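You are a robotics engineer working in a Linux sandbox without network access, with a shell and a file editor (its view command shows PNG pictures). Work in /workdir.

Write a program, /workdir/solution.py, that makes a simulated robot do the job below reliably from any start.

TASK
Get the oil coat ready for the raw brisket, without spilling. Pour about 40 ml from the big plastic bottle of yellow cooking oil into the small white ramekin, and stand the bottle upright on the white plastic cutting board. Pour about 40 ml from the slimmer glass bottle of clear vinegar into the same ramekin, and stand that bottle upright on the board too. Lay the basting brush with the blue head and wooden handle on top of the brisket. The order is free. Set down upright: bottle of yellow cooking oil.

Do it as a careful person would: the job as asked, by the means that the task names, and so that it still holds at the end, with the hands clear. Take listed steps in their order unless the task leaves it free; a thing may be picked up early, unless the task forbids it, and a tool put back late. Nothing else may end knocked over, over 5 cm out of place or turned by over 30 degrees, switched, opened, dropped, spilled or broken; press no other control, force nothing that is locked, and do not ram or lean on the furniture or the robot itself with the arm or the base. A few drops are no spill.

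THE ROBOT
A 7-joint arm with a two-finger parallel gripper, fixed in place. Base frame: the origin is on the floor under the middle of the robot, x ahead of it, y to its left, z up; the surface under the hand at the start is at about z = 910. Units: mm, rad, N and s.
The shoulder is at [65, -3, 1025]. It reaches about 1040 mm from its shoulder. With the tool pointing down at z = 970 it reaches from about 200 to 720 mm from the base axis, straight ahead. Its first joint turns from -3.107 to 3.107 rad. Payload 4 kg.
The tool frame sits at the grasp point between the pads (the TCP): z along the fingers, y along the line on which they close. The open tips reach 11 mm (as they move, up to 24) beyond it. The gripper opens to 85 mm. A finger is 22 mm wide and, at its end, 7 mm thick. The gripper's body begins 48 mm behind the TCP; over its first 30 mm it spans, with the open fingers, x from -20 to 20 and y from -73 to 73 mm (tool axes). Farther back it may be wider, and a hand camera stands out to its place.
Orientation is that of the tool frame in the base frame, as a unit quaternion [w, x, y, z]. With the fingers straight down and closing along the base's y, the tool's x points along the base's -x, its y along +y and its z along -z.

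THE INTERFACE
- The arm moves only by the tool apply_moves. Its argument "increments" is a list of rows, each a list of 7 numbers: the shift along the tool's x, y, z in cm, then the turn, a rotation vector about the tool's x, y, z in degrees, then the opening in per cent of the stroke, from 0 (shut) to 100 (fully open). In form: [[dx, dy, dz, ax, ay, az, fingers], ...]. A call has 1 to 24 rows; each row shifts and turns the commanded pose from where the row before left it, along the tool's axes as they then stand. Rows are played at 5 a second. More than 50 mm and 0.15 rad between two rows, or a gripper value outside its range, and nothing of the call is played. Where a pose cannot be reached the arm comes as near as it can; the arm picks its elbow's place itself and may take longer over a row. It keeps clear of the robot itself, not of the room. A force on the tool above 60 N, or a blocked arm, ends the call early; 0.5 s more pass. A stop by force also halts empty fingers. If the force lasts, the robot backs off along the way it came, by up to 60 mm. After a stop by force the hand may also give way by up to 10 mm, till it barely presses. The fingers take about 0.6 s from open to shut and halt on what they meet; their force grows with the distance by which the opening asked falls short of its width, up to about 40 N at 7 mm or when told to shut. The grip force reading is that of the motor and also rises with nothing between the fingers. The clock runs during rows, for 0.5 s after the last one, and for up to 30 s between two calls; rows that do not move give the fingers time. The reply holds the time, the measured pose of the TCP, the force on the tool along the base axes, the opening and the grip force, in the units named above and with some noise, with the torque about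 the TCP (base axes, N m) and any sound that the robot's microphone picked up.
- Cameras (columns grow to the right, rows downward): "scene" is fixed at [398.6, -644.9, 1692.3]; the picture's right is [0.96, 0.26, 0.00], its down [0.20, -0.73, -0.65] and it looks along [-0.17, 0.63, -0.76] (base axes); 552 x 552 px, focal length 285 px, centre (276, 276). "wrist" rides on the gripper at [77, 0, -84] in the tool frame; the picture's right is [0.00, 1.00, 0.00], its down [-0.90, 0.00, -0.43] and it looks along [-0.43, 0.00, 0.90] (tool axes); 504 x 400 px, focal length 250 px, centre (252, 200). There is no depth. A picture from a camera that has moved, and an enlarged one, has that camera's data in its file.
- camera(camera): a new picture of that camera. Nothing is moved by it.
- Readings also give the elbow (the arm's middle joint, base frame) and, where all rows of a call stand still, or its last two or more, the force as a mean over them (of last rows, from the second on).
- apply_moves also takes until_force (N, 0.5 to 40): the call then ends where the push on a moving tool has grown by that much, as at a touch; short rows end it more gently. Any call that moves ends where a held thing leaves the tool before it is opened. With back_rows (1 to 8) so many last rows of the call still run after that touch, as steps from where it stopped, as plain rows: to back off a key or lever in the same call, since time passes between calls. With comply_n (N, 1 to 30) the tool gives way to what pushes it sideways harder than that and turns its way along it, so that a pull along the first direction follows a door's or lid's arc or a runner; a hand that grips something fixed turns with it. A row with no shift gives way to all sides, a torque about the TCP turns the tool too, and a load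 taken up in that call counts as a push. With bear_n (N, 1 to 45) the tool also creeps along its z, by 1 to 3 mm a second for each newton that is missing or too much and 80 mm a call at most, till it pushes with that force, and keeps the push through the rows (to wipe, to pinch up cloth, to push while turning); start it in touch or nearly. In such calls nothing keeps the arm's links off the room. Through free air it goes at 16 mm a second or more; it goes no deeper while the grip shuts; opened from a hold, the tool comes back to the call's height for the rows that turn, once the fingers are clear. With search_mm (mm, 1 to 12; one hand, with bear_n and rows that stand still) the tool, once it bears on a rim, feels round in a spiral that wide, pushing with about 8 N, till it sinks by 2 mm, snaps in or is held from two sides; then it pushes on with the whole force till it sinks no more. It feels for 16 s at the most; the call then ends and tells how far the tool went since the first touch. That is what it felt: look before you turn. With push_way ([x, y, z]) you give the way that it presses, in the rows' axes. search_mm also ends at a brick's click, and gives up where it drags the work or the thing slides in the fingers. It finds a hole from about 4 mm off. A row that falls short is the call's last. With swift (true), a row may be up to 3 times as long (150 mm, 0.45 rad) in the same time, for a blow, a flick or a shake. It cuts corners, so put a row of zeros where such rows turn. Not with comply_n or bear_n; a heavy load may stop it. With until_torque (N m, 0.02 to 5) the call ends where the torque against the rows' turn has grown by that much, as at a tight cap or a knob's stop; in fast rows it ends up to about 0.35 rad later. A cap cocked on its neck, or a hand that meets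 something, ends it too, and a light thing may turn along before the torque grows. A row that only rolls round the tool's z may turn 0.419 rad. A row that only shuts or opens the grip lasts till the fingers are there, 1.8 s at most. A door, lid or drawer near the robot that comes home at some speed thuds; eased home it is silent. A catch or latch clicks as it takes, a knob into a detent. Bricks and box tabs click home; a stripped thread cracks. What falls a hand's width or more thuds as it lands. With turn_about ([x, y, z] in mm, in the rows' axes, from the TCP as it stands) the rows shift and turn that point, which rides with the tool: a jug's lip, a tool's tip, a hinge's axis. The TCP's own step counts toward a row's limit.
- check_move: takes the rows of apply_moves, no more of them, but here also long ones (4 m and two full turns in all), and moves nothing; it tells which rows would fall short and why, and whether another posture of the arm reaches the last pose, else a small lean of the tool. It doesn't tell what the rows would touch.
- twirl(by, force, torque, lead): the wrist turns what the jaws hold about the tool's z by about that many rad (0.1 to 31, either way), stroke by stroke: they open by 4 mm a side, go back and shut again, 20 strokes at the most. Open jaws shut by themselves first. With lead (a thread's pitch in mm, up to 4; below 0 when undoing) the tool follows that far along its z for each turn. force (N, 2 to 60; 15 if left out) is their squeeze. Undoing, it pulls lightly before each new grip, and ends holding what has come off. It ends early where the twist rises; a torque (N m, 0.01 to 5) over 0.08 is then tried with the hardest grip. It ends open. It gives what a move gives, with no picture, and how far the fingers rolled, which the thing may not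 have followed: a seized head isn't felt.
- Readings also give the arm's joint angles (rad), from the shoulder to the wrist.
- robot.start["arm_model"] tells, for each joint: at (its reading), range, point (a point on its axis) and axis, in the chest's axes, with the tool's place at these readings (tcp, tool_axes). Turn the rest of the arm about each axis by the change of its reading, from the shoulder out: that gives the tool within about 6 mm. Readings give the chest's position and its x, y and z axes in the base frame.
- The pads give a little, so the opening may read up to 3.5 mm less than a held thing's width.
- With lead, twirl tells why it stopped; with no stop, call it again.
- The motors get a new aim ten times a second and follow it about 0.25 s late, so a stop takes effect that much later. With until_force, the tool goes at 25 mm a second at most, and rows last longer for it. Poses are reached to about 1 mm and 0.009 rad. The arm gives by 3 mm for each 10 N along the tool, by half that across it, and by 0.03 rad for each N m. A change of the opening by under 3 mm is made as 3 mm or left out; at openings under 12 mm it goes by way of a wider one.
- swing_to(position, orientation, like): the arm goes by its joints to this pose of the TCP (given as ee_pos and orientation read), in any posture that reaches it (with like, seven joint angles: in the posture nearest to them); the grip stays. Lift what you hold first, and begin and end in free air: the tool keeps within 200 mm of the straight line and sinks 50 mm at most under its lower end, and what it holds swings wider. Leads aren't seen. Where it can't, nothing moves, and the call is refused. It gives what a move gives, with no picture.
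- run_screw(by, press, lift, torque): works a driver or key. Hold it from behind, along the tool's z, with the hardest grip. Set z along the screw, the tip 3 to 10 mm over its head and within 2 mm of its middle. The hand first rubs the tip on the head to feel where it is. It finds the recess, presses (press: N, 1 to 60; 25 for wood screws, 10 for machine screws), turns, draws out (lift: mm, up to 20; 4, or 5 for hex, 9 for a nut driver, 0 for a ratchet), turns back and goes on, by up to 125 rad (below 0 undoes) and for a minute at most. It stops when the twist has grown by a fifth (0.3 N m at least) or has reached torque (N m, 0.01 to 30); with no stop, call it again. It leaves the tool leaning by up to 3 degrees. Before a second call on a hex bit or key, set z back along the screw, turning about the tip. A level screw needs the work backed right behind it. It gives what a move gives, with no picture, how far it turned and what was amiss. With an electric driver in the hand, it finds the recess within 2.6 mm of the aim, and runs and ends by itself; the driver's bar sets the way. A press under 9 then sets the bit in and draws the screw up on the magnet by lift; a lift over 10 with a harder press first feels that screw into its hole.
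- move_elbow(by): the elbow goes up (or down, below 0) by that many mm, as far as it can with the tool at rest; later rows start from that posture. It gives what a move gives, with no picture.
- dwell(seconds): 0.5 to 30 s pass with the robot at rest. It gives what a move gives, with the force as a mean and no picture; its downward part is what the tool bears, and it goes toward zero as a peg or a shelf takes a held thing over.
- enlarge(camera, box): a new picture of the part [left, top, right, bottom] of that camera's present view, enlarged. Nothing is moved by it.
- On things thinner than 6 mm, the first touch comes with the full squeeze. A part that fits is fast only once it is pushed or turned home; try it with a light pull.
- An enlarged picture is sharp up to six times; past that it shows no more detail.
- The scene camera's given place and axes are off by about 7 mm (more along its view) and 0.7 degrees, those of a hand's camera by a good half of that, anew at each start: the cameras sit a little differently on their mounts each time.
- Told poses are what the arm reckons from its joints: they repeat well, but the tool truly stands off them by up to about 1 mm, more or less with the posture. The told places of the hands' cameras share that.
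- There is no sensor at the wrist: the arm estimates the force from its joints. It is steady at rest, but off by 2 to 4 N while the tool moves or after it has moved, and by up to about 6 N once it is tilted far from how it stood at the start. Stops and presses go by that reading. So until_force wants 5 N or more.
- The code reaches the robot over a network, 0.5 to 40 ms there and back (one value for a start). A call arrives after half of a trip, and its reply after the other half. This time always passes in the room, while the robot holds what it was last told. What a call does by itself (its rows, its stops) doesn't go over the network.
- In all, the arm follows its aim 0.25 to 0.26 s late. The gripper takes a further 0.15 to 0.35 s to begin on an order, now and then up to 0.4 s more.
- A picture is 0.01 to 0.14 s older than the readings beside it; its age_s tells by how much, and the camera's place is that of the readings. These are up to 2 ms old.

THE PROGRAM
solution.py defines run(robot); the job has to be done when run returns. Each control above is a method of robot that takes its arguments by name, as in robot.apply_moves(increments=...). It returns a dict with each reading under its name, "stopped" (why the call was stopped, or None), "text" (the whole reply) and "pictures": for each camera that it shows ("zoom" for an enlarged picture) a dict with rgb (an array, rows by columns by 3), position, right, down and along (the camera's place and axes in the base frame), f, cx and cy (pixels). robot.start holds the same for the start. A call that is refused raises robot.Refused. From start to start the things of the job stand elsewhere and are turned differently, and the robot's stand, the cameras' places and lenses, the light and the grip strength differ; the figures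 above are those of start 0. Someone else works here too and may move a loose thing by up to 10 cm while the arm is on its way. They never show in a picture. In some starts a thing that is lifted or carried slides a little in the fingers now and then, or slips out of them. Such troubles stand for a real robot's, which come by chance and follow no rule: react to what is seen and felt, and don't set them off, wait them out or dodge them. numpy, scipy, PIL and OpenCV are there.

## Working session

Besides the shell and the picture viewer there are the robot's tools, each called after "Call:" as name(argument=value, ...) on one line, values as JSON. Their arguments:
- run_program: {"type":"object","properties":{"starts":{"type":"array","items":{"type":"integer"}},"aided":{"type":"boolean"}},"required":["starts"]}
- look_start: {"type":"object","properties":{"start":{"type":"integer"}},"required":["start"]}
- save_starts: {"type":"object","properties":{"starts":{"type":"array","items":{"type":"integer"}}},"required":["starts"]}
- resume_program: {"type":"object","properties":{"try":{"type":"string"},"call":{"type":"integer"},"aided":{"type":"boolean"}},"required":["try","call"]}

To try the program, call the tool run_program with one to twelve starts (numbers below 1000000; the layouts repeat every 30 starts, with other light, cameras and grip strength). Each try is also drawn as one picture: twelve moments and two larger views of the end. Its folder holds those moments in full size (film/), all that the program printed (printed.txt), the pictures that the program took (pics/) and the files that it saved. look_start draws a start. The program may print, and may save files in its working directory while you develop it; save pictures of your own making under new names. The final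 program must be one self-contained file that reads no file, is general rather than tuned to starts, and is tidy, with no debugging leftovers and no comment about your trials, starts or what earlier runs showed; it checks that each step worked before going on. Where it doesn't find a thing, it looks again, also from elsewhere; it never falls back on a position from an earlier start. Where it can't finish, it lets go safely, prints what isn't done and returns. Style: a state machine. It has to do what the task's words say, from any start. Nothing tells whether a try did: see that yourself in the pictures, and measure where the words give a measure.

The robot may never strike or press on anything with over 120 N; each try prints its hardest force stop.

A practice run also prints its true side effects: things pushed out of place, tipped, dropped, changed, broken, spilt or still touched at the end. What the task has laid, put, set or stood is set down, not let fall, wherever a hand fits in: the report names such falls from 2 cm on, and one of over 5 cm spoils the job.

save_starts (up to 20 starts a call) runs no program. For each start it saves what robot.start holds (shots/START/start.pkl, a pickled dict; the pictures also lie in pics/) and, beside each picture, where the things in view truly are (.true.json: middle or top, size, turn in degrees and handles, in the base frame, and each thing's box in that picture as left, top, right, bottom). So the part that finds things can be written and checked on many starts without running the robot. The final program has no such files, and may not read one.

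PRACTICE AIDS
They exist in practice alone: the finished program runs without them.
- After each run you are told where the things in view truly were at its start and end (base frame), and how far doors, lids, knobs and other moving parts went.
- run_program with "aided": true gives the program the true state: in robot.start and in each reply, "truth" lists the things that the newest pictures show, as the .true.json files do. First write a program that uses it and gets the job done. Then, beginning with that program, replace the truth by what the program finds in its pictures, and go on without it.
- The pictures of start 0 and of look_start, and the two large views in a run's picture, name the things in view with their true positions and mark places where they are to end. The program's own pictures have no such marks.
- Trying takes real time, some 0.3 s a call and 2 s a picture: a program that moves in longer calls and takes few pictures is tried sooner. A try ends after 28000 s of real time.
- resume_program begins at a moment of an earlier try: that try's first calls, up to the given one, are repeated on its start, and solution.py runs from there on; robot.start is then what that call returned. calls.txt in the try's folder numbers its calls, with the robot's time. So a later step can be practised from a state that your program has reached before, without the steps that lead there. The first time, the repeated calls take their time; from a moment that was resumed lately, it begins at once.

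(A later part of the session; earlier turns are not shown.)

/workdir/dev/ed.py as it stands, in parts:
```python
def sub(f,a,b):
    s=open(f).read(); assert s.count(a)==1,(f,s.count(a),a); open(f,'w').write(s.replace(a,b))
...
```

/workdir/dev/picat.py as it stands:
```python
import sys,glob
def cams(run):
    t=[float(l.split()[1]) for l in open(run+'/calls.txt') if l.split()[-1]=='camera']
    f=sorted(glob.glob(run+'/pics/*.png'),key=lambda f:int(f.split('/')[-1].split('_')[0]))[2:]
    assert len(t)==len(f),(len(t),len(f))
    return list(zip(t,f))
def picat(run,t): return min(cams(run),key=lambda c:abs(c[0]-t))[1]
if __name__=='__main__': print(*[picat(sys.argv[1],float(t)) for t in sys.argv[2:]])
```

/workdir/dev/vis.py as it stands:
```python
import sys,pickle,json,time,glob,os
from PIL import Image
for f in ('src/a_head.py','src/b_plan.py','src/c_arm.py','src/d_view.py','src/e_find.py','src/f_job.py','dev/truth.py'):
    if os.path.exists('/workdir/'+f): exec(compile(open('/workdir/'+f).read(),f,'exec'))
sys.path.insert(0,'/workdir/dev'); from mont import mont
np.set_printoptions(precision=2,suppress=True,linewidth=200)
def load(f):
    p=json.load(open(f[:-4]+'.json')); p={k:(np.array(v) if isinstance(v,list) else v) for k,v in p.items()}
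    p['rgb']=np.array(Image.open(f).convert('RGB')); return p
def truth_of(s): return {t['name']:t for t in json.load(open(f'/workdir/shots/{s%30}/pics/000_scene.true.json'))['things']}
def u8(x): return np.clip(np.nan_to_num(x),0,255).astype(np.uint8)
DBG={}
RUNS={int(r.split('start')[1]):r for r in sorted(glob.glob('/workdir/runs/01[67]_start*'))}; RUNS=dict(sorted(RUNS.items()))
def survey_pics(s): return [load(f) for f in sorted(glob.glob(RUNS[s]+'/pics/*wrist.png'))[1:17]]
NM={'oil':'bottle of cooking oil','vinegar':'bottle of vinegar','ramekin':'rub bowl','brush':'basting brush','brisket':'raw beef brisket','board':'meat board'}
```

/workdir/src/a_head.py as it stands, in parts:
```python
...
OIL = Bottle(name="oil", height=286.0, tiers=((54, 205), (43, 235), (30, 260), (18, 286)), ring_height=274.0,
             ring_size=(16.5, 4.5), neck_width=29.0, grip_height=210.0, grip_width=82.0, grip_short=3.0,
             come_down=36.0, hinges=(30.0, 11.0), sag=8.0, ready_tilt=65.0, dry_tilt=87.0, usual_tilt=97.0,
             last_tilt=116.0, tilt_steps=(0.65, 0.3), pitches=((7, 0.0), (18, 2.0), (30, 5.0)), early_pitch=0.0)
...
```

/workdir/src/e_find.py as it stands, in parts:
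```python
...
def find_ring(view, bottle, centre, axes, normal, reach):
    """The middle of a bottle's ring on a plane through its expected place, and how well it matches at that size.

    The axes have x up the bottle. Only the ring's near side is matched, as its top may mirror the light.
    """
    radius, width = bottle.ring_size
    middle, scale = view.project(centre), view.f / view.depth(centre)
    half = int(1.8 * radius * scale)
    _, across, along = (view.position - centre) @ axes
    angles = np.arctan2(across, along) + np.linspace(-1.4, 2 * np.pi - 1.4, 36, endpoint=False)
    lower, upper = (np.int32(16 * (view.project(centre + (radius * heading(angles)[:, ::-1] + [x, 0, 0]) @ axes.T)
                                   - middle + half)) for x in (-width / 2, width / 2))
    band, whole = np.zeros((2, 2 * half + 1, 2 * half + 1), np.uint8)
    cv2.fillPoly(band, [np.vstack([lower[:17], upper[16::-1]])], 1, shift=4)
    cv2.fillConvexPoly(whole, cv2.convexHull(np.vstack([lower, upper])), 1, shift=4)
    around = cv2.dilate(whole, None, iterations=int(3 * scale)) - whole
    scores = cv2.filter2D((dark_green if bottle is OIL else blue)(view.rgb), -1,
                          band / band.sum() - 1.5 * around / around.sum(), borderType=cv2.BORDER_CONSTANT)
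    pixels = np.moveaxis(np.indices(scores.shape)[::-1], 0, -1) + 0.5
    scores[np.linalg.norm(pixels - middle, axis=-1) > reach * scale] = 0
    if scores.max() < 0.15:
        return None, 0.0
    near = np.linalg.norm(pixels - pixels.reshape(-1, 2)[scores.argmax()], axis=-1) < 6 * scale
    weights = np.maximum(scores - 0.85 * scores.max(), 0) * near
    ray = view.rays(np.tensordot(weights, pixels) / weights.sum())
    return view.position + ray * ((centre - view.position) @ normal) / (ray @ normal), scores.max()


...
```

```bash
cd /workdir; cat dev/log.py dev/t32.py dev/ed.py dev/build.sh dev/plantest.py; ls runs runs/026* runs/027*
```

```text
# ---- dev logging
import time as _time, pickle as _pickle
_D=[]
np.set_printoptions(precision=1,suppress=True,linewidth=200)
_NM={'oil':'bottle of cooking oil','vinegar':'bottle of vinegar','ramekin':'rub bowl','brush':'basting brush','brisket':'raw beef brisket','board':'meat board'}
_T={}; _K={}; Job.MOST_TROUBLES=3; _J=[]; _F=open('log.txt','w')
def _p(*a): print(*a,file=_F,flush=True)
def _note(truth):
    for t in truth or []:
        c=np.array(t.get('centre',t.get('top')),float); old=_T.get(t['name']); j=_J[0]
        held=j.hold is not None and _NM[j.hold.bottle.name]==t['name'] or (j.brush_held is not None and t['name']==_NM['brush'])
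        if old is not None and t['name'] in _NM.values() and not held and np.linalg.norm(c-old['c'])>3: _p('   TRUTH',t['name'],old['c'],'->',c,'tilt',t.get('tilt'),'at',j.arm.time)
        _T[t['name']]=dict(t,c=c)
def _err(n,p):
    t=_T.get(_NM[n]); return None if t is None or p is None else np.asarray(p)[:2]-t['c'][:2]
def _look(self):
    r=self.robot.camera(camera='wrist'); _note(r.get('truth'))
    _D.append(dict(t=self.arm.time,tcp=self.arm.tcp,axes=self.arm.axes,mount=self.mount,balance=self.balance,state=_K.get('state'),bottle=self.hold and self.hold.bottle.name,ramekin=self.ramekin,truth={n:(t['c'],t.get('yaw'),t.get('tilt')) for n,t in _T.items() if n in _NM.values()})); _pickle.dump(_D,open('looks.pkl','wb'))
    return View(r['pictures']['wrist'],self.mount,self.balance)
Job.look=_look
def _wrap(owner,name,after):
    get=owner.get if isinstance(owner,dict) else lambda n:getattr(owner,n); f=get(name)
    def g(*a,**k):
        t0=_time.process_time(); r=f(*a,**k); after(a,r,round(_time.process_time()-t0,1)); return r
    if isinstance(owner,dict): owner[name]=g
    else: setattr(owner,name,g)
def _state(n):
    f=getattr(Job,n)
    def g(self):
        if not _J: _J.append(self); _note(self.robot.start.get('truth'))
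        _K['state']=n; _p('==',n,self.arm.time,'cpu',round(_time.process_time()))
        try: return f(self)
        except Exception as e: _p('!!',n,repr(e),self.arm.time); raise
    setattr(Job,n,g)
for _n in ('survey','choose','grasp','pour','stand','pick_brush','lay_brush','recover'): _state(_n)
_G=globals(); _r=lambda x:None if x is None else round(float(x),2)
for _n in ('find_board','find_ramekin','find_oil','find_vinegar','find_brush','find_brisket'): _wrap(_G,_n,lambda a,r,t,n=_n:_p('  ',n,r[0],_r(r[1]),'cpu',t))
_wrap(_G,'calibrate',lambda a,r,t:_p('   mount',r[0][:3],np.degrees(r[0][3:])*10,_r(r[3])))
_wrap(_G,'find_ring',lambda a,r,t:a[5]>26 and _p('   ring',None if r is None else a[3].T@(r-a[2]),'vs truth',None if r is None or _err(a[1].name,r) is None else a[3].T@np.r_[_err(a[1].name,r),0]))
_wrap(_G,'fit_ramekin',lambda a,r,t:(_K.update(agree=_r(r[1])),len(a[2])>2 and _p('   ramekin',r[0]-a[1],_r(r[1]),'vs truth',_err('ramekin',r[0]))))
_wrap(_G,'read_volume',lambda a,r,t:_p('   t',_J[0].arm.time,'tilt',_r(np.degrees(np.arccos(_J[0].arm.axes[2,0]))),'ml',_r(r),'peak',_r(np.nanmax(np.r_[0,wall_profile(*a[:2])[1]])),'gap',_J[0].arm.gap,'ring',_J[0].hold.ring,'ram',a[1]-_J[0].ramekin,_K['agree']))
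_wrap(Job,'find_things',lambda a,r,t:_p('   errors',*[(n,_err(n,p)) for n,p in (('board',a[0].board),('ramekin',a[0].ramekin),('oil',a[0].feet.get(OIL)),('vinegar',a[0].feet.get(VINEGAR)),('brush',a[0].brush))],'brisket',a[0].brisket,'laid',a[0].brush_laid,'cpu',t))
def _hold(a,r,t):
    j=a[0]; tr=_T.get(_NM[j.hold.bottle.name])
    if isinstance(j.hold,NeckHold): _p('   neck hold gap',j.arm.gap,'mid',j.hold.point(j.hold.bottle.height/2),'true',None if tr is None else (j.arm.axes.T@(tr['c']-j.arm.tcp),tr.get('tilt')))
    elif abs(j.arm.axes[2,0])>0.36: _p('   hold ring',j.hold.ring,'bias',j.hold.bias,'gap',j.arm.gap,'mid',j.hold.point(j.hold.bottle.height/2),'true',None if tr is None else (j.arm.axes.T@(tr['c']-j.arm.tcp),tr.get('tilt')))
_wrap(Job,'check_hold',_hold)
_wrap(Arm,'fingers',lambda a,r,t:_p('   fingers',a[1],'gap',a[0].gap,'tcp',a[0].tcp,'t',a[0].time))
_wrap(Arm,'swing',lambda a,r,t:_p('   swing',np.round(a[1],2).tolist(),'off',round(np.abs(a[0].joints-a[1]).max(),2),'t',a[0].time))
_wrap(Arm,'play',lambda a,r,t:r and _p('   touch',a[0].tcp,a[0].force))
_wrap(Planner,'grip',lambda a,r,t:_p('   grip',a[1].bottle.name,np.degrees(a[1].pitch).round(),None if r is None else np.degrees(r).round(),'least',a[4],'cpu',t))
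_wrap(Planner,'pour_route',lambda a,r,t:r[0] is not None and _p('   pour az',np.degrees([r[0].azimuth,r[0].pitch]),r[0].side,r[0].height,'gap',a[0].pour_clearance([r[0]]),'legs',len(r[1])-1,'cpu',t))
_wrap(Planner,'stand_route',lambda a,r,t:r[0] is not None and _p('   stand',r[0],np.degrees(r[1][-1,3]).round(),'legs',len(r[1])-1,'cpu',t))
_wrap(Planner,'brush_grip',lambda a,r,t:_p('   brush grip',r and (r[0],np.round(r[1][:,2],2).tolist()),'cpu',t))
_wrap(Planner,'brush_lay',lambda a,r,t:_p('   brush lay',r and (r[0],np.round(r[1][:,2],2).tolist()),'cpu',t))
_wrap(Room,'set_clutter',lambda a,r,t:np.save('clutter.npy',a[1]))
_wrap(_G,'meat_share',lambda a,r,t:_p('   meat',_r(r)))
exec(open('/workdir/dev/vis.py').read())
from picat import cams
np.set_printoptions(precision=1)
FULL=((25,np.arange(-36,19,6)),(6,np.arange(-8,9,2)))
for run in sys.argv[1:]:
  D=pickle.load(open(run+'/looks.pkl','rb')); C=cams(run); print(run); hold=None; n=0
  for i,d in enumerate(D[:len(C)]):
    nxt=D[i+1] if i+1<len(D) else d
    if abs(d['axes'][2,2])>0.69: hold=None; continue
    first=d['state']=='grasp' and d['bottle'] is None and nxt['bottle'] is not None
    if not first and (d['bottle'] is None or hold is None): hold=None; continue
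    n+=1
    if d['state']=='pour' and nxt['state']=='pour' and D[i-2]['state']=='pour' and n%14: continue
    v=View(load(C[i][1]),d['mount'],d['balance'])
    if first: hold=SideHold(OIL if nxt['bottle']=='oil' else VINEGAR)
    b=hold.bottle; c,_,tilt=d['truth'][NM[b.name]]; mid=d['axes'].T@(c-d['tcp']); t0=time.process_time()
    if first: hold.ring[0]=mid[0]+b.ring_height-b.height/2; m0=mid-hold.point(b.height/2)
    r=find_held_ring(v,hold,d['tcp'],d['axes'],FULL)
    if r is None: print('  ',d['t'],'none'); continue
    if first: hold.bias=r-hold.ring; print(' ',b.name,'bias',hold.bias,'true off',m0)
    hold.ring=r-hold.bias
    print('   %5.1f %-5s'%(d['t'],d['state']),hold.ring,'upright',np.degrees(hold.upright()),'mid err',hold.point(b.height/2)+m0-mid,'tilt %.1f true %s'%(np.degrees(np.arccos((d['axes']@hold.axis())[2])),tilt),'cpu %.2f'%(time.process_time()-t0))
def sub(f,a,b):
    s=open(f).read(); assert s.count(a)==1,(f,s.count(a),a); open(f,'w').write(s.replace(a,b))
def block(f,a,b,new):
    s=open(f).read(); assert s.count(a)==1,(f,a); i=s.index(a); j=s.index(b,i+1) if b else len(s); open(f,'w').write(s[:i]+new+s[j:])
A,B,C,D,E,F=(f'/workdir/src/{n}.py' for n in ('a_head','b_plan','c_arm','d_view','e_find','f_job'))
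#!/bin/bash
cd /workdir; python3 - "$@" <<'P'
import sys
parts=[open(f'src/{n}.py').read().strip('\n') for n in ('a_head','b_plan','c_arm','d_view','e_find','f_job')]
s='\n\n\n'.join(parts)+'\n'
for extra in sys.argv[1:]: s+=open(f'dev/{extra}.py').read()
open('solution.py','w').write(s)
P
python3 -m py_compile solution.py && wc -l solution.py
exec(open('dev/lay.py').read())
for s in map(int,sys.argv[1:]):
    j,Rk,o=setup(s); t0=time.process_time(); P=j.planner
    if s>=30:
        rng=np.random.default_rng(s)
        for _ in range(200):
            k=rng.integers(3); d=rng.uniform(40,100)*heading(rng.uniform(0,6.28)); nm=('oil','vinegar','ramekin')[k]; f=(j.feet[OIL],j.feet[VINEGAR],j.ramekin)[k]+d; r=(54,33,44)[k]
            if j.room.distance(np.array([f+90*UP]),[nm])[0]>min(r+10,70) and not on_board(j.board,f[:2],-r) and np.hypot(*f[:2]-kin.shoulder[:2])>220 and all(np.hypot(*(f[:2]-t[0][:2]))>r+t[0][2]+10 for n,t in j.room.things.items() if n!=nm): break
        j.place_ramekin(f) if k==2 else j.place_bottle((OIL,VINEGAR)[k],f)
    out=[]; q=kin.inverse(*poses_of(survey_states(kin.shoulder,0)[-1:]),1)[0]
    for k in range(8):
        nxt=j.choose()
        if nxt is State.GRASP:
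            hold,az=j.plan; b=hold.bottle; tp=isinstance(hold,SideHold); j.attempts[b]+=1; ap=hold.approach(j.feet[b],az); stt=raised(ap[-1],30)
            r=P.swing_route(q,P.joints(ap[0],hold)[0],hand_spheres(85)); out+=[f'| {b.name[:3] if tp else b.name[:3].upper()+str(round(np.degrees(hold.pitch)))} sw{None if r is None else len(r)-1} az{np.degrees(az):.0f} g{P.grip_clearance(hold,j.feet[b])[np.argmin(abs(P.AZIMUTHS-az))]:.0f}']
            if tp:
                pour,route=P.pour_route(stt,hold,P.pours(hold,j.ramekin)); 
                if pour is None: out+=['NOPOUR']
                else: stt=pour.entry(); j.poured[b]=40; out+=[f'P({np.degrees(pour.azimuth):.0f} p{np.degrees(pour.pitch):.0f} h{pour.height:.0f} g{P.pour_clearance([pour])[0]:.0f} z{route[:,2].max()-910:.0f})']
            j.hold=hold; foot,route=P.stand_route(stt,hold,j.spots(b)); j.hold=None
            if foot is None: out+=['NOSTAND']; break
            j.place_bottle(b,foot); out+=['S%d,%d'%tuple((foot[:2]-o)@Rk)+('' if tp else f' z{route[:,2].max()-910-b.ring_height:.0f}')]; q=P.joints(hold.approach(foot,route[-1,3])[0],hold)[0]
            if b is OIL: j.faces=route[-1,3]
        elif nxt is State.PICK_BRUSH:
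            g=P.brush_grip(j.brush,910.,j.board)
            if g is None: out+=['NOBRUSH']; break
            q1=P.top_joints(*g)[0]; r=P.swing_route(q,q1,hand_spheres(85)); j.brush_held=(g,j.brush,910.); l=P.brush_lay(*j.brush_held,*j.brisket,q1)
            r2=P.swing_route(q1,P.top_joints(*l)[0],j.brush_spheres()) if l else None
            out+=[f'| br{None if r is None else len(r)-1}/{None if r2 is None else len(r2)-1}']; break
        else: out+=[nxt]; break
    print(s,*out,'OPEN' if len(j.open_work())>1 else '',round(time.process_time()-t0),flush=True)
runs:
003_start0
004_start0
005_start27
006_start0
007_start0
008_start0
009_start0
010_start0
011_start0
012_start0
012_start11
012_start13
012_start2
012_start21
012_start4
013_start18
013_start25
013_start3
013_start9
014_start18
014_start25
014_start3
014_start9
015_start1
015_start16
015_start2
015_start20
015_start21
015_start28
015_start4
015_start7
016_start1
017_start10
017_start15
017_start16
017_start2
017_start20
017_start21
017_start23
017_start28
017_start4
017_start7
018_start13
018_start3
019_start25
019_start3
020_start3
021_start3
022_start3
023_start3
024_start25
024_start3
025_start19
025_start2
026_start13
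026_start22
026_start5
026_start8
027_start8

runs/026_start13:
calls.txt
clutter.npy
film
film.png
log.txt
looks.pkl
pics
printed.txt
solution.py

runs/026_start22:
calls.txt
clutter.npy
film
film.png
log.txt
looks.pkl
pics
printed.txt
solution.py

runs/026_start5:
calls.txt
clutter.npy
film
film.png
log.txt
looks.pkl
pics
printed.txt
solution.py

runs/026_start8:
calls.txt
clutter.npy
film
film.png
log.txt
looks.pkl
pics
printed.txt
solution.py

runs/027_start8:
calls.txt
film
film.png
pics
printed.txt
solution.py
```

```bash
cd /workdir; python3 dev/t32.py runs/026_start5 runs/026_start22 runs/026_start13 2>&1 | cut -c1-170; cat dev/picat.py dev/mont.py dev/crop.py
```

```text
/workdir/dev/t32.py:22: RuntimeWarning: invalid value encountered in arccos
  print('   %5.1f %-5s'%(d['t'],d['state']),hold.ring,'upright',np.degrees(hold.upright()),'mid err',hold.point(b.height/2)+m0-mid,'tilt %.1f true %s'%(np.degrees(np.arcc
runs/026_start5
  oil bias [-1.7  1.3  0.5] true off [ 0.   0.2 -1. ]
    86.0 grasp [63.1  0.   3. ] upright [-0. -0.] mid err [0. 0. 0.] tilt 0.3 true 0 cpu 0.48
    87.4 grasp [62.7 -0.6  3.4] upright [-0.3  0.4] mid err [-0.6  0.9 -0.9] tilt 0.8 true 0 cpu 0.39
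    93.5 pour  [ 56.1 -10.  -17.7] upright [17.   6.6] mid err [ 4.8 -2.8  0.1] tilt 57.6 true 56 cpu 0.32
    98.6 pour  [ 51.4 -10.8 -12. ] upright [13.4  7.6] mid err [-1.6 -0.5 -3.1] tilt 78.9 true 78 cpu 0.34
   111.0 stand [54.  -8.3 -0.6] upright [3.1 5.7] mid err [ 0.9 -0.7 -4.2] tilt 6.3 true 7 cpu 0.31
  oil bias [-2.8 -0.2  4.8] true off [ 0.   0.2 -1.3]
   215.8 grasp [62.5  0.   3. ] upright [-0. -0.] mid err [0. 0. 0.] tilt 0.0 true 0 cpu 0.33
   217.2 grasp [62.7 -0.1  5.1] upright [-1.7  0. ] mid err [-0.2  0.4 -2.1] tilt 1.7 true 0 cpu 0.35
   226.5 pour  [62.  -1.1  1.2] upright [1.4 0.7] mid err [-0.  -0.9  0.5] tilt 63.7 true 64 cpu 0.33
   231.6 pour  [61.1 -1.4  3.7] upright [-0.6  0.9] mid err [-1.   0.2 -1.7] tilt 87.3 true 87 cpu 0.32
   235.9 pour  [60.9 -1.3  4. ] upright [-0.8  0.8] mid err [-1.1  0.2 -2. ] tilt 89.9 true 89 cpu 0.37
   248.1 pour  [60.  -1.3  5.3] upright [-1.8  0.8] mid err [-1.  -0.3 -3.3] tilt 97.8 true 97 cpu 0.37
   254.3 pour  [60.6 -1.3  4.3] upright [-1.   0.8] mid err [-1.7  0.2 -2.1] tilt 92.6 true 92 cpu 0.29
   267.4 stand [61.5 -2.1  4.1] upright [-0.9  1.3] mid err [ 0.5 -0.2 -1.6] tilt 1.3 true 1 cpu 0.30
  vinegar bias [-0.4  0.3  5.7] true off [-0.   0.3 -2.9]
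   293.5 grasp [88.6  0.  -2. ] upright [-0. -0.] mid err [0. 0. 0.] tilt 0.1 true 0 cpu 0.49
   294.9 grasp [90.2 -6.3 12.6] upright [-9.1  4. ] mid err [ 2.2  1.1 -1.6] tilt 10.0 true 0 cpu 0.52
   299.7 pour  [89.  -4.7  8.6] upright [-6.8  3. ] mid err [ 0.9  1.2 -1.5] tilt 52.9 true 51 cpu 0.35
   304.4 pour  [89.1  3.5  9.6] upright [-7.4 -2.3] mid err [ 1.1  0.3 -1.6] tilt 78.3 true 73 cpu 0.35
   308.7 pour  [89.2  4.  11. ] upright [-8.3 -2.5] mid err [ 1.7  0.4 -2.2] tilt 79.5 true 73 cpu 0.30
   320.9 pour  [89.1  3.7 10.3] upright [-7.9 -2.3] mid err [ 0.7 -0.2 -2.1] tilt 86.0 true 80 cpu 0.36
   333.0 pour  [89.2  3.8 10.5] upright [-7.9 -2.4] mid err [ 1.7 -0.6 -2. ] tilt 91.6 true 86 cpu 0.32
   343.2 pour  [89.3  3.1  9.3] upright [-7.2 -2. ] mid err [ 0.7  0.2 -1.4] tilt 86.3 true 81 cpu 0.29
   351.7 stand [90.6  5.6 21.9] upright [-14.7  -3.5] mid err [ 4.9 -0.2 -2.5] tilt 15.2 true 0 cpu 0.34
runs/026_start22
  oil bias [-2.8  1.   1.3] true off [-0.   0.4 -2.7]
   126.4 grasp [60.4  0.   3. ] upright [-0. -0.] mid err [ 0.  0. -0.] tilt nan true 0 cpu 0.60
   127.8 grasp [60.8 -0.2  3.6] upright [-0.5  0.1] mid err [ 0.6  0.8 -0.2] tilt 0.5 true 0 cpu 0.32
   137.6 pour  [60.6 -1.3  3.6] upright [-0.5  0.8] mid err [ 0.2  1.3 -0.1] tilt 64.0 true 65 cpu 0.30
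   142.6 pour  [59.5 -2.5  5.8] upright [-2.3  1.6] mid err [-0.3  1.2 -1.4] tilt 86.5 true 88 cpu 0.30
   150.8 pour  [59.6 -2.3  5.6] upright [-2.1  1.5] mid err [-0.7  1.  -2. ] tilt 92.4 true 93 cpu 0.34
   164.1 pour  [59.8 -2.2  5.4] upright [-2.   1.4] mid err [-1.   0.8 -1.7] tilt 90.3 true 91 cpu 0.37
   178.3 stand [55.4 -6.6  5.5] upright [-2.1  4.4] mid err [-0.5 -0.4 -1.2] tilt 4.3 true 4 cpu 0.36
  vinegar bias [-2.1  1.   0.9] true off [ 0.  -0.   0.1]
   205.2 grasp [89.  0. -2.] upright [-0. -0.] mid err [0. 0. 0.] tilt 0.0 true 0 cpu 0.37
   206.6 grasp [88.6  0.1 -2.3] upright [ 0.2 -0.1] mid err [-0.2  0.3 -0.2] tilt 0.2 true 0 cpu 0.33
   216.1 pour  [ 83.9  -3.9 -32.2] upright [19.8  2.7] mid err [ 2.7 -0.4 -0.6] tilt 36.7 true 37 cpu 0.38
   221.3 pour  [ 84.1  -4.4 -32.3] upright [19.8  3. ] mid err [ 3.2  0.5 -0.5] tilt 59.6 true 60 cpu 0.55
   229.4 pour  [ 84.1  -5.  -32. ] upright [19.6  3.4] mid err [ 2.7 -0.3 -0.7] tilt 62.3 true 63 cpu 0.50
   240.9 pour  [ 84.2  -4.7 -32.7] upright [20.   3.2] mid err [ 3.   0.  -0.4] tilt 68.5 true 69 cpu 0.54
   252.6 pour  [ 84.2  -4.6 -32.3] upright [19.8  3.1] mid err [ 2.8 -0.4 -0.8] tilt 70.2 true 71 cpu 0.55
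   264.0 pour  [ 83.9  -4.7 -32.7] upright [20.1  3.2] mid err [ 2.9 -0.1 -0.6] tilt 71.5 true 72 cpu 0.51
   275.5 pour  [ 84.2  -4.7 -32.9] upright [20.1  3.2] mid err [ 3.1 -0.5 -1. ] tilt 73.3 true 74 cpu 0.54
   287.1 pour  [ 84.   -4.8 -33.3] upright [20.4  3.3] mid err [ 3.5 -0.1 -0.7] tilt 74.8 true 75 cpu 0.58
   300.8 pour  [ 83.9  -4.7 -34.6] upright [21.2  3.2] mid err [3.8 0.2 0. ] tilt 71.5 true 72 cpu 0.59
   314.6 pour  [ 83.3  -4.7 -34.5] upright [21.3  3.2] mid err [ 3.5  0.2 -0.4] tilt 72.5 true 73 cpu 0.77
   316.2 pour  [ 83.3  -4.7 -34.6] upright [21.3  3.2] mid err [ 3.5  0.2 -0.4] tilt 72.5 true 73 cpu 0.64
   328.6 stand [ 78.6  -3.6 -40.8] upright [26.3  2.6] mid err [2.2 0.5 0. ] tilt 25.8 true 25 cpu 0.57
   338.5 stand [ 78.5  -3.5 -41.1] upright [26.5  2.6] mid err [2.6 0.9 0.1] tilt 26.6 true 25 cpu 0.99
   346.7 stand [ 78.6  -3.3 -40.9] upright [26.3  2.4] mid err [ 1.9 -0.5 -0.1] tilt 26.4 true 25 cpu 1.00
   354.8 stand [ 77.4  -0.  -39.4] upright [25.8  0. ] mid err [3.4 0.4 0.7] tilt 25.9 true 24 cpu 0.94
   362.6 stand [ 77.3   0.  -39.9] upright [26.1 -0. ] mid err [4.3 0.2 1.1] tilt 26.1 true 24 cpu 0.68
runs/026_start13
  oil bias [-3.4  0.3  2.7] true off [ 0.  -0.3 -2. ]
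    92.8 grasp [63.5  0.   3. ] upright [-0. -0.] mid err [ 0.  0. -0.] tilt 0.0 true 0 cpu 0.29
    94.2 grasp [62.7  0.4  5.6] upright [-2.  -0.3] mid err [-1.  -1.2 -1.3] tilt 2.0 true 0 cpu 0.28
   100.3 pour  [63.3 -0.2  5.8] upright [-2.1  0.1] mid err [ 0.1 -0.6 -1.7] tilt 64.4 true 64 cpu 0.27
   105.3 pour  [63.1 -0.9  6.1] upright [-2.4  0.6] mid err [ 0.3 -0.5 -2.4] tilt 87.6 true 88 cpu 0.28
   113.3 pour  [63.1 -1.4  6.3] upright [-2.5  0.8] mid err [-0.5 -0.  -2.1] tilt 93.1 true 94 cpu 0.28
   127.2 pour  [63.2 -1.4  6.3] upright [-2.5  0.8] mid err [ 0.4  0.2 -2.8] tilt 90.7 true 91 cpu 0.30
   128.8 pour  [63.2 -1.1  6.3] upright [-2.5  0.7] mid err [ 0.4  0.1 -2.7] tilt 90.8 true 91 cpu 0.29
   141.1 stand [53.2 -5.3 -4. ] upright [6.2 3.7] mid err [ 1.8 -0.9 -3.6] tilt 7.2 true 8 cpu 0.29
  vinegar bias [-3.9  1.3  2.6] true off [ 0.  -0.4 -2.9]
   246.2 grasp [91.7  0.  -2. ] upright [-0. -0.] mid err [0. 0. 0.] tilt 0.0 true 0 cpu 0.31
   247.5 grasp [92.7  4.8 16.3] upright [-11.2  -3. ] mid err [ 4.  -0.6 -1.4] tilt 11.5 true 0 cpu 0.32
   252.5 pour  [92.8 -3.3 17.3] upright [-11.8   2. ] mid err [ 4.4 -1.  -1.4] tilt 60.4 true 52 cpu 0.29
   257.1 pour  [92.9 -3.5 20.4] upright [-13.6   2.2] mid err [ 5.1 -0.6 -1.5] tilt 81.3 true 73 cpu 0.26
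   262.7 pour  [93.  -3.6 20.9] upright [-13.8   2.2] mid err [ 5.6 -0.3 -1. ] tilt 82.9 true 74 cpu 0.28
   273.9 pour  [92.7  5.8 25. ] upright [-16.2  -3.6] mid err [ 6.2 -0.6 -0.9] tilt 85.3 true 81 cpu 0.27
   287.6 pour  [93.1  7.4 29.1] upright [-18.4  -4.5] mid err [ 7.4 -0.8 -0.5] tilt 83.6 true 79 cpu 0.27
   297.9 pour  [93.   8.1 31.3] upright [-19.6  -5. ] mid err [ 8.  -1.  -0.1] tilt 84.9 true 80 cpu 0.27
   311.7 stand [94.   9.4 36.4] upright [-22.1  -5.7] mid err [11.  -0.2  1.2] tilt 23.0 true 0 cpu 0.29
import sys,glob
def cams(run):
    t=[float(l.split()[1]) for l in open(run+'/calls.txt') if l.split()[-1]=='camera']
    f=sorted(glob.glob(run+'/pics/*.png'),key=lambda f:int(f.split('/')[-1].split('_')[0]))[2:]
    assert len(t)==len(f),(len(t),len(f))
    return list(zip(t,f))
def picat(run,t): return min(cams(run),key=lambda c:abs(c[0]-t))[1]
if __name__=='__main__': print(*[picat(sys.argv[1],float(t)) for t in sys.argv[2:]])
import sys
from PIL import Image
def mont(files,cols=3,out='/workdir/dev/m.png',scale=1):
    ims=[Image.open(f).convert('RGB') if isinstance(f,str) else Image.fromarray(f) for f in files]
    ims=[i.resize((int(i.width*scale),int(i.height*scale)),Image.LANCZOS) for i in ims]
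    w=max(i.width for i in ims);h=max(i.height for i in ims)
    m=Image.new('RGB',(w*cols,h*((len(ims)+cols-1)//cols)))
    for k,i in enumerate(ims): m.paste(i,((k%cols)*w,(k//cols)*h))
    m.save(out)
if __name__=='__main__': mont(sys.argv[3:],int(sys.argv[1]),scale=float(sys.argv[2]))
exec(open('/workdir/dev/vis.py').read())
from picat import cams
# usage: crop.py run t t t run t ...   : ramekin crops with the fitted rim and the unrolled wall
ims=[]
for a in sys.argv[1:]:
    if not a[0].isdigit(): run=a; D=pickle.load(open(run+'/looks.pkl','rb')); C=cams(run); continue
    i=int(np.argmin([abs(t-float(a)) for t,f in C])); d=D[i]; v=View(load(C[i][1]),d['mount'],d['balance'])
    foot,ag=fit_ramekin(v,d['ramekin'],(14,7,3,2)); im=cv2.resize(u8(v.rgb),None,fx=2,fy=2,interpolation=cv2.INTER_CUBIC)
    for p in circle(foot,44.5,foot[2]+43,90):
        if v.depth(p)>15: cv2.circle(im,tuple(np.int32(2*v.project(p)).tolist()),1,(255,0,0),-1)
    im=np.ascontiguousarray(im[:440,-360:] if d['axes'][2,1]<0 else im[:440,:360])
    h,pr=wall_profile(v,foot); cv2.putText(im,'%s %.2f pk%.2f z%.1f'%(a,ag,pr.max(),h[pr.argmax()]),(5,430),0,0.6,(0,255,255),2)
    ims.append(im)
mont(ims,min(len(ims),4 if len(ims)<=8 else 5),scale=1 if len(ims)<=8 else .85)
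```

```bash
cd /workdir; python3 dev/mont.py 3 0.9 $(python3 dev/picat.py runs/026_start13 246.2 257.1 311.7) $(python3 dev/picat.py runs/026_start22 205.2 221.3 ) $(python3 dev/picat.py runs/026_start5 304.4)
```

```text
(no output)
```

View /workdir/dev/m.png

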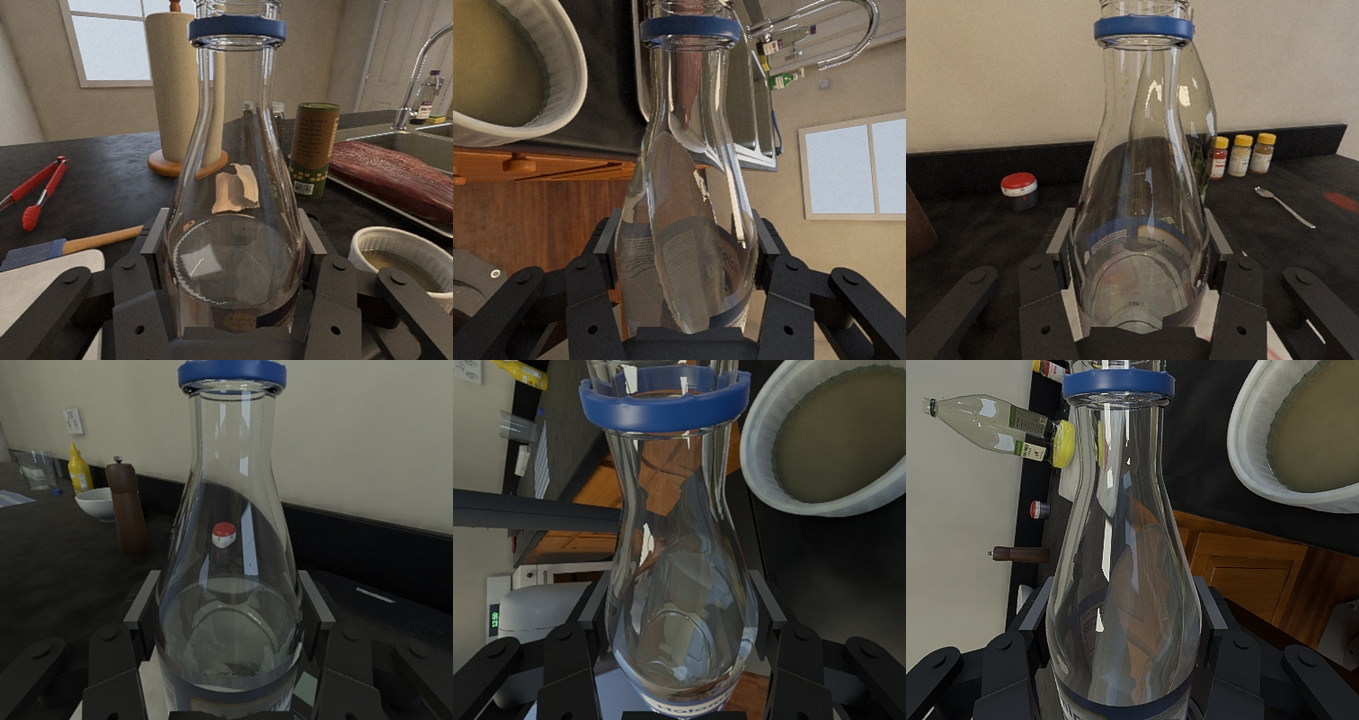

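```bash
cd /workdir; cat > dev/e4.py <<'E'
import sys; sys.path.insert(0,'dev')
from ed import *
sub(E,'''    around = cv2.dilate(whole, None, iterations=int(3 * scale)) - whole
    scores = cv2.filter2D((dark_green if bottle is OIL else blue)(view.rgb), -1,
                          band / band.sum() - 1.5 * around / around.sum(), borderType=cv2.BORDER_CONSTANT)
''','''    around = cv2.dilate(whole, None, iterations=int(3 * scale)) - whole
    row = np.ones((1, 2 * int(3 * scale) + 1), np.uint8)
    ends, flanks = band & cv2.dilate(around, row), around & cv2.dilate(band, row)
    pattern = sum(weight * part / part.sum() for weight, part in ((0.6, band), (0.4, ends), (-1.0, around), (-0.5, flanks)))
    scores = cv2.filter2D((dark_green if bottle is OIL else blue)(view.rgb), -1, pattern, borderType=cv2.BORDER_CONSTANT)
''')
E
python3 dev/e4.py; dev/build.sh; python3 dev/t32.py runs/026_start5 runs/026_start22 runs/026_start13 runs/026_start8 2>&1 | cut -c1-170
```

```text
1696 solution.py
/workdir/dev/t32.py:22: RuntimeWarning: invalid value encountered in arccos
  print('   %5.1f %-5s'%(d['t'],d['state']),hold.ring,'upright',np.degrees(hold.upright()),'mid err',hold.point(b.height/2)+m0-mid,'tilt %.1f true %s'%(np.degrees(np.arcc
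src/e_find.py:325: RuntimeWarning: invalid value encountered in divide
  pattern = sum(weight * part / part.sum() for weight, part in ((0.6, band), (0.4, ends), (-1.0, around), (-0.5, flanks)))
runs/026_start5
  oil bias [-2.6  1.2  2.9] true off [ 0.   0.2 -1. ]
    86.0 grasp [63.1  0.   3. ] upright [-0. -0.] mid err [0. 0. 0.] tilt 0.3 true 0 cpu 0.46
    87.4 grasp [63.1 -0.7  3. ] upright [-0.   0.4] mid err [-0.2  1.  -0.6] tilt 0.8 true 0 cpu 0.35
    93.5 pour  [ 55.6 -10.1 -18. ] upright [17.4  6.7] mid err [ 4.6 -2.7  0.6] tilt 57.5 true 56 cpu 0.33
    98.6 pour  [ 52.3 -10.8 -13.8] upright [14.7  7.5] mid err [ 0.1 -0.7 -1.9] tilt 78.9 true 78 cpu 0.42
   111.0 stand [54.8 -8.3 -2.2] upright [4.5 5.6] mid err [ 1.9 -0.9 -2.8] tilt 7.0 true 7 cpu 0.46
  oil bias [-2.5 -0.1  4.8] true off [ 0.   0.2 -1.3]
   215.8 grasp [62.5  0.   3. ] upright [-0. -0.] mid err [0. 0. 0.] tilt 0.0 true 0 cpu 0.36
   217.2 grasp [62.9 -0.1  4.4] upright [-1.1  0. ] mid err [-0.1  0.4 -1.6] tilt 1.1 true 0 cpu 0.30
   226.5 pour  [61.6 -1.2  2. ] upright [0.8 0.7] mid err [-0.5 -0.9 -0.2] tilt 63.7 true 64 cpu 0.35
   231.6 pour  [60.6 -1.4  4.9] upright [-1.5  0.9] mid err [-1.4  0.2 -2.7] tilt 87.4 true 87 cpu 0.35
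   235.9 pour  [60.7 -1.2  4.4] upright [-1.1  0.7] mid err [-1.2  0.1 -2.4] tilt 90.0 true 89 cpu 0.36
   248.1 pour  [59.3 -1.4  6.8] upright [-3.1  0.9] mid err [-1.6 -0.2 -4.7] tilt 98.0 true 97 cpu 0.46
   254.3 pour  [60.1 -1.3  5.5] upright [-2.   0.8] mid err [-2.1  0.2 -3.1] tilt 92.7 true 92 cpu 0.48
   267.4 stand [61.6 -2.1  3.8] upright [-0.6  1.3] mid err [ 0.7 -0.2 -1.3] tilt 1.1 true 1 cpu 0.36
  vinegar bias [-1.   0.  -0.3] true off [-0.   0.3 -2.9]
   293.5 grasp [88.6  0.  -2. ] upright [-0. -0.] mid err [0. 0. 0.] tilt 0.1 true 0 cpu 0.42
   294.9 grasp [88.9 -0.3 -1.9] upright [-0.1  0.2] mid err [-0.6  0.5 -0.2] tilt 0.2 true 0 cpu 0.47
   299.7 pour  [87.9 -0.2 -2.2] upright [0.1 0.1] mid err [-1.   0.7 -0.3] tilt 51.3 true 51 cpu 0.31
   304.4 pour  [87.9  0.6 -2.6] upright [ 0.4 -0.4] mid err [-1.   0.7 -0.1] tilt 73.0 true 73 cpu 0.31
   308.7 pour  [87.8  0.6 -2.4] upright [ 0.3 -0.4] mid err [-0.8  0.8 -0.6] tilt 73.7 true 73 cpu 0.34
   320.9 pour  [87.8  0.5 -2.3] upright [ 0.2 -0.4] mid err [-1.7  0.1 -0.6] tilt 80.7 true 80 cpu 0.38
   333.0 pour  [87.9  0.8 -2.9] upright [ 0.6 -0.5] mid err [-0.6 -0.3 -0.4] tilt 86.2 true 86 cpu 0.43
   343.2 pour  [87.9  0.5 -2.4] upright [ 0.3 -0.3] mid err [-1.5  0.5 -0. ] tilt 81.6 true 81 cpu 0.41
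   351.7 stand [88.5 -0.2 -2.2] upright [0.1 0.1] mid err [-0.7  0.3 -0.7] tilt 0.5 true 0 cpu 0.50
runs/026_start22
  oil bias [-3.1  1.   2.9] true off [-0.   0.4 -2.7]
   126.4 grasp [60.4  0.   3. ] upright [-0. -0.] mid err [ 0.  0. -0.] tilt nan true 0 cpu 0.37
   127.8 grasp [60.8 -0.1  3.9] upright [-0.8  0.1] mid err [ 0.6  0.8 -0.5] tilt 0.8 true 0 cpu 0.37
   137.6 pour  [60.9 -1.8  3.1] upright [-0.1  1.2] mid err [0.5 1.5 0.3] tilt 63.6 true 65 cpu 0.40
   142.6 pour  [59.4 -2.3  6.6] upright [-2.9  1.4] mid err [-0.4  1.1 -2. ] tilt 86.7 true 88 cpu 0.33
   150.8 pour  [60.3 -1.7  4.2] upright [-1.   1.1] mid err [-0.   0.6 -0.8] tilt 92.7 true 93 cpu 0.30
   164.1 pour  [60.2 -1.6  4.6] upright [-1.3  1. ] mid err [-0.6  0.5 -0.9] tilt 90.6 true 91 cpu 0.34
   178.3 stand [56.4 -6.6  4. ] upright [-0.8  4.4] mid err [ 0.3 -0.5  0.2] tilt 3.9 true 4 cpu 0.29
  vinegar bias [-2.5  1.   0. ] true off [ 0.  -0.   0.1]
   205.2 grasp [89.  0. -2.] upright [-0. -0.] mid err [0. 0. 0.] tilt 0.0 true 0 cpu 0.35
   206.6 grasp [88.7  0.1 -1.5] upright [-0.3 -0.1] mid err [-0.1  0.3 -0.3] tilt 0.3 true 0 cpu 0.31
   216.1 pour  [ 84.5  -4.  -31.8] upright [19.4  2.7] mid err [ 3.1 -0.4 -0.8] tilt 36.9 true 37 cpu 0.36
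   221.3 pour  [ 84.6  -4.3 -31.7] upright [19.3  2.9] mid err [ 3.5  0.4 -0.7] tilt 59.9 true 60 cpu 0.62
   229.4 pour  [ 84.6  -4.9 -31.2] upright [19.   3.3] mid err [ 2.9 -0.3 -0.8] tilt 62.6 true 63 cpu 0.57
   240.9 pour  [ 84.8  -4.8 -31.9] upright [19.4  3.2] mid err [ 3.2  0.  -0.6] tilt 68.8 true 69 cpu 0.53
   252.6 pour  [ 84.8  -4.6 -31.7] upright [19.3  3.1] mid err [ 3.1 -0.4 -1.1] tilt 70.4 true 71 cpu 0.60
   264.0 pour  [ 84.4  -4.7 -31.8] upright [19.4  3.2] mid err [ 3.  -0.1 -0.8] tilt 71.8 true 72 cpu 0.61
   275.5 pour  [ 84.7  -4.7 -32.1] upright [19.5  3.2] mid err [ 3.3 -0.5 -1.2] tilt 73.6 true 74 cpu 0.63
   287.1 pour  [ 84.5  -4.8 -32.2] upright [19.6  3.3] mid err [ 3.6 -0.1 -0.8] tilt 75.2 true 75 cpu 0.69
   300.8 pour  [ 84.5  -4.7 -33.4] upright [20.4  3.2] mid err [ 3.8  0.2 -0.2] tilt 71.9 true 72 cpu 0.64
   314.6 pour  [ 84.   -4.7 -33.6] upright [20.6  3.2] mid err [ 3.7  0.2 -0.6] tilt 72.9 true 73 cpu 0.70
   316.2 pour  [ 83.9  -4.7 -33.6] upright [20.6  3.2] mid err [ 3.6  0.2 -0.6] tilt 72.8 true 73 cpu 0.68
   328.6 stand [ 79.8  -3.6 -40.3] upright [25.6  2.6] mid err [ 2.9  0.5 -0.5] tilt 25.2 true 25 cpu 0.83
Traceback (most recent call last):
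  File "/workdir/dev/t32.py", line 18, in <module>
    r=find_held_ring(v,hold,d['tcp'],d['axes'],FULL)
  File "src/e_find.py", line 350, in find_held_ring
    places, weights = zip(*[(place, score - 0.96 * best) for place, score in finds if score > 0.96 * best])
    ^^^^^^^^^^^^^^^
ValueError: not enough values to unpack (expected 2, got 0)
```

```bash
cd /workdir; cat runs/027_start8/printed.txt | cut -c1-200 | head -50; grep -n "hold ring\|!!\|touch\|fingers" runs/026_start8/log.txt | cut -c1-170; grep -n "hold ring" runs/026_start13/log.txt runs/026_start5/log.txt | cut -c1-190
```

```text
start 194.2 [-70.1  -0.4   0.2] tilt 0 gap 83.2
up 199.4 [-69.8  -0.2  -0.5] tilt 0 gap 83.2
0 20 202.1 [-72.    1.4  -0.8] tilt 19 gap 82.9
0 35 204.5 [-74.3   5.3  -2.8] tilt 29 gap 80.9
0 50 206.8 [-75.8   8.5  -4.9] tilt 42 gap 80.0
0 65 209.2 [-76.5   9.2  -5.2] tilt 56 gap 80.0
0 50 211.6 [-76.2   9.2  -5.5] tilt 41 gap 80.0
0 35 213.9 [-76.5   9.2  -4.8] tilt 26 gap 80.0
0 20 216.3 [-76.5   8.9  -5.2] tilt 12 gap 79.5
0 0 219.0 [-79.    6.5  -3.7] tilt 7 gap 77.7
7 20 221.3 [-79.6   6.1  -2.5] tilt 17 gap 76.8
7 35 223.0 [-80.3   5.9  -2.2] tilt 31 gap 76.8
7 50 224.6 [-80.5   5.9  -2.1] tilt 45 gap 76.8
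7 65 226.1 [-80.6   5.8  -2.4] tilt 59 gap 76.8
7 50 227.7 [-79.6   5.9  -2.3] tilt 45 gap 76.8
7 35 229.3 [-80.3   5.7  -1.9] tilt 31 gap 76.8
7 20 231.0 [-80.6   5.9  -2.1] tilt 17 gap 76.8
7 0 232.7 [-79.8   5.7  -2.4] tilt 11 gap 76.8
t: 233.8
ee_pos: [427.5, 210.6, 1373.7]
orientation: [-0.368, 0.623, 0.415, 0.551]
force: [1.5, 0.3, -2.8]
mean force: [1.22, 0.52, -2.04]
torque: [-0.26, -0.17, 0.15]
finger_gap: 76.8
gripper_force: 19.6
joint angles: [-0.424, -0.124, -0.115, 1.791, 1.67, -1.477, -1.487]
elbow: [10.0, 17.0, 1442.0]
chest position: [-0.0, 0.1, 1024.7]
chest axes: [[1.0, 0.0, 0.0], [0.0, 1.0, 0.0], [0.0, 0.0, 1.0]]
39:   touch [ 427.8  212.2 1123.7] [ 0.2 -0.8  2.5]
40:   touch [ 427.6  212.2 1123.2] [-0.2 -0.1  3.4]
41:   fingers 0 gap 83.5 tcp [ 428.1  211.3 1123.7] t 86.5
42:!! grasp Lost('the held thing left the fingers') 88.4
44:   fingers 100 gap 85.3 tcp [ 428.1  211.4 1154.2] t 90.0
84:   touch [ 426.5  211.2 1130.4] [0.6 0.5 3. ]
85:   touch [ 426.9  211.  1122.7] [-1.2  1.3  1.8]
86:   fingers 0 gap 83.2 tcp [ 426.8  210.4 1123.4] t 192.8
87:   hold ring [59.9 -0.5  3. ] bias [ 0.4  3.2 -0. ] gap 83.2 mid [-71.1   0.3   3. ] true (array([-70. ,  -0.5,   0.3]), 0)
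90:   hold ring [ 48.6 -19.6   3. ] bias [ 0.4  3.2 -0. ] gap 79.2 mid [-77.6  15.4   3. ] true (array([-78. ,  11.4,  -3.5]), 54)
91:!! pour Slid('the oil leans in the fingers') 212.1
95:   hold ring [ 47.1 -10.7   3. ] bias [ 0.4  3.2 -0. ] gap 76.0 mid [-82.3   9.3   3. ] true (array([-81.9,   8.5,  -1.8]), 8)
96:   touch [ 352.2  643.3 1147.3] [0.7 0.3 2.7]
97:   fingers 100.0 gap 85.3 tcp [ 353.   643.6 1147.5] t 230.1
138:   touch [ 346.   638.7 1132.3] [0.2 0.7 1.7]
139:   fingers 0 gap 82.4 tcp [ 346.6  638.2 1134. ] t 323.2
140:   hold ring [61.4 -0.3  3. ] bias [0.8 4.4 0. ] gap 82.4 mid [-69.6   0.2   3. ] true (array([-69.5,  -0.2,   4. ]), 1)
143:   hold ring [ 51.1 -11.4   3. ] bias [0.8 4.4 0. ] gap 79.5 mid [-78.3   8.8   3. ] true (array([-76.3,   8.8,  21.4]), 55)
144:!! pour Slid('the oil leans in the fingers') 345.0
148:   hold ring [48.5 -7.4  3. ] bias [0.8 4.4 0. ] gap 76.0 mid [-81.8   6.3   3. ] true (array([-82. ,   5.6,  11.4]), 6)
149:   touch [ 351.7  591.6 1148.1] [-0.2  1.5  2.5]
150:   fingers 100.0 gap 85.3 tcp [ 350.6  590.8 1148.4] t 364.7
runs/026_start13/log.txt:41:   hold ring [60.9  0.3  3. ] bias [ 0.2  0.3 -0. ] gap 82.8 mid [-70.1  -0.2   3. ] true (array([-67.2,   0.7,   0.3]), 0)
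runs/026_start13/log.txt:44:   hold ring [61.6 -0.5  3. ] bias [ 0.2  0.3 -0. ] gap 82.8 mid [-69.4   0.3   3. ] true (array([-67.7,   0.4,   0.6]), 64)
runs/026_start13/log.txt:74:   hold ring [43.9 -6.2  3. ] bias [ 0.2  0.3 -0. ] gap 77.1 mid [-86.5   6.1   3. ] true (array([-78.6,   3.6,  11.8]), 8)
runs/026_start13/log.txt:121:   hold ring [87.2 -0.3 -2. ] bias [ 0.5  1.1 -0. ] gap 64.4 mid [-13.3  -0.   -2. ] true (array([-9.7, -0.1, -4.7]), 0)
runs/026_start13/log.txt:124:   hold ring [86.8 -0.4 -2. ] bias [ 0.5  1.1 -0. ] gap 64.4 mid [-13.7  -0.   -2. ] true (array([-9.9,  0.8, -4.7]), 52)
runs/026_start13/log.txt:173:   hold ring [88.2 -0.9 -2. ] bias [ 0.5  1.1 -0. ] gap 64.4 mid [-12.3  -0.1  -2. ] true (array([-9.6, -0. , -5.6]), 0)
runs/026_start5/log.txt:41:   hold ring [61.3 -1.   3. ] bias [-0.1  1.5 -0. ] gap 83.7 mid [-69.7   0.5   3. ] true (array([-67.7,  -0.4,   2.7]), 0)
runs/026_start5/log.txt:44:   hold ring [ 52.  -10.6   3. ] bias [-0.1  1.5 -0. ] gap 81.1 mid [-77.7   8.    3. ] true (array([-73.1,   7.5,  19.6]), 56)
runs/026_start5/log.txt:49:   hold ring [52.  -8.9  3. ] bias [-0.1  1.5 -0. ] gap 79.6 mid [-78.1   6.8   3. ] true (array([-77.1,   5.5,   9.8]), 7)
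runs/026_start5/log.txt:94:   hold ring [61.9  0.   3. ] bias [0.2 0.2 0. ] gap 83.2 mid [-69.1  -0.    3. ] true (array([-68. ,  -0.2,   2.2]), 0)
runs/026_start5/log.txt:97:   hold ring [59.3 -1.3  3. ] bias [0.2 0.2 0. ] gap 83.2 mid [-71.7   0.8   3. ] true (array([-68.9,   1.5,   2.7]), 64)
runs/026_start5/log.txt:124:   hold ring [60.4 -2.2  3. ] bias [0.2 0.2 0. ] gap 82.7 mid [-70.6   1.3   3. ] true (array([-70. ,   1.3,   2.4]), 1)
runs/026_start5/log.txt:139:   hold ring [87.2 -0.3 -2. ] bias [0.9 0.  0. ] gap 65.3 mid [-13.3  -0.   -2. ] true (array([-11. ,  -0.2,  -4.7]), 0)
runs/026_start5/log.txt:142:   hold ring [85.7 -0.3 -2. ] bias [0.9 0.  0. ] gap 65.3 mid [-14.8  -0.   -2. ] true (array([-11.6,  -0.4,  -4.6]), 51)
runs/026_start5/log.txt:188:   hold ring [87.  -0.2 -2. ] bias [0.9 0.  0. ] gap 65.3 mid [-13.5  -0.   -2. ] true (array([-11.3,   0. ,  -4.1]), 0)
```

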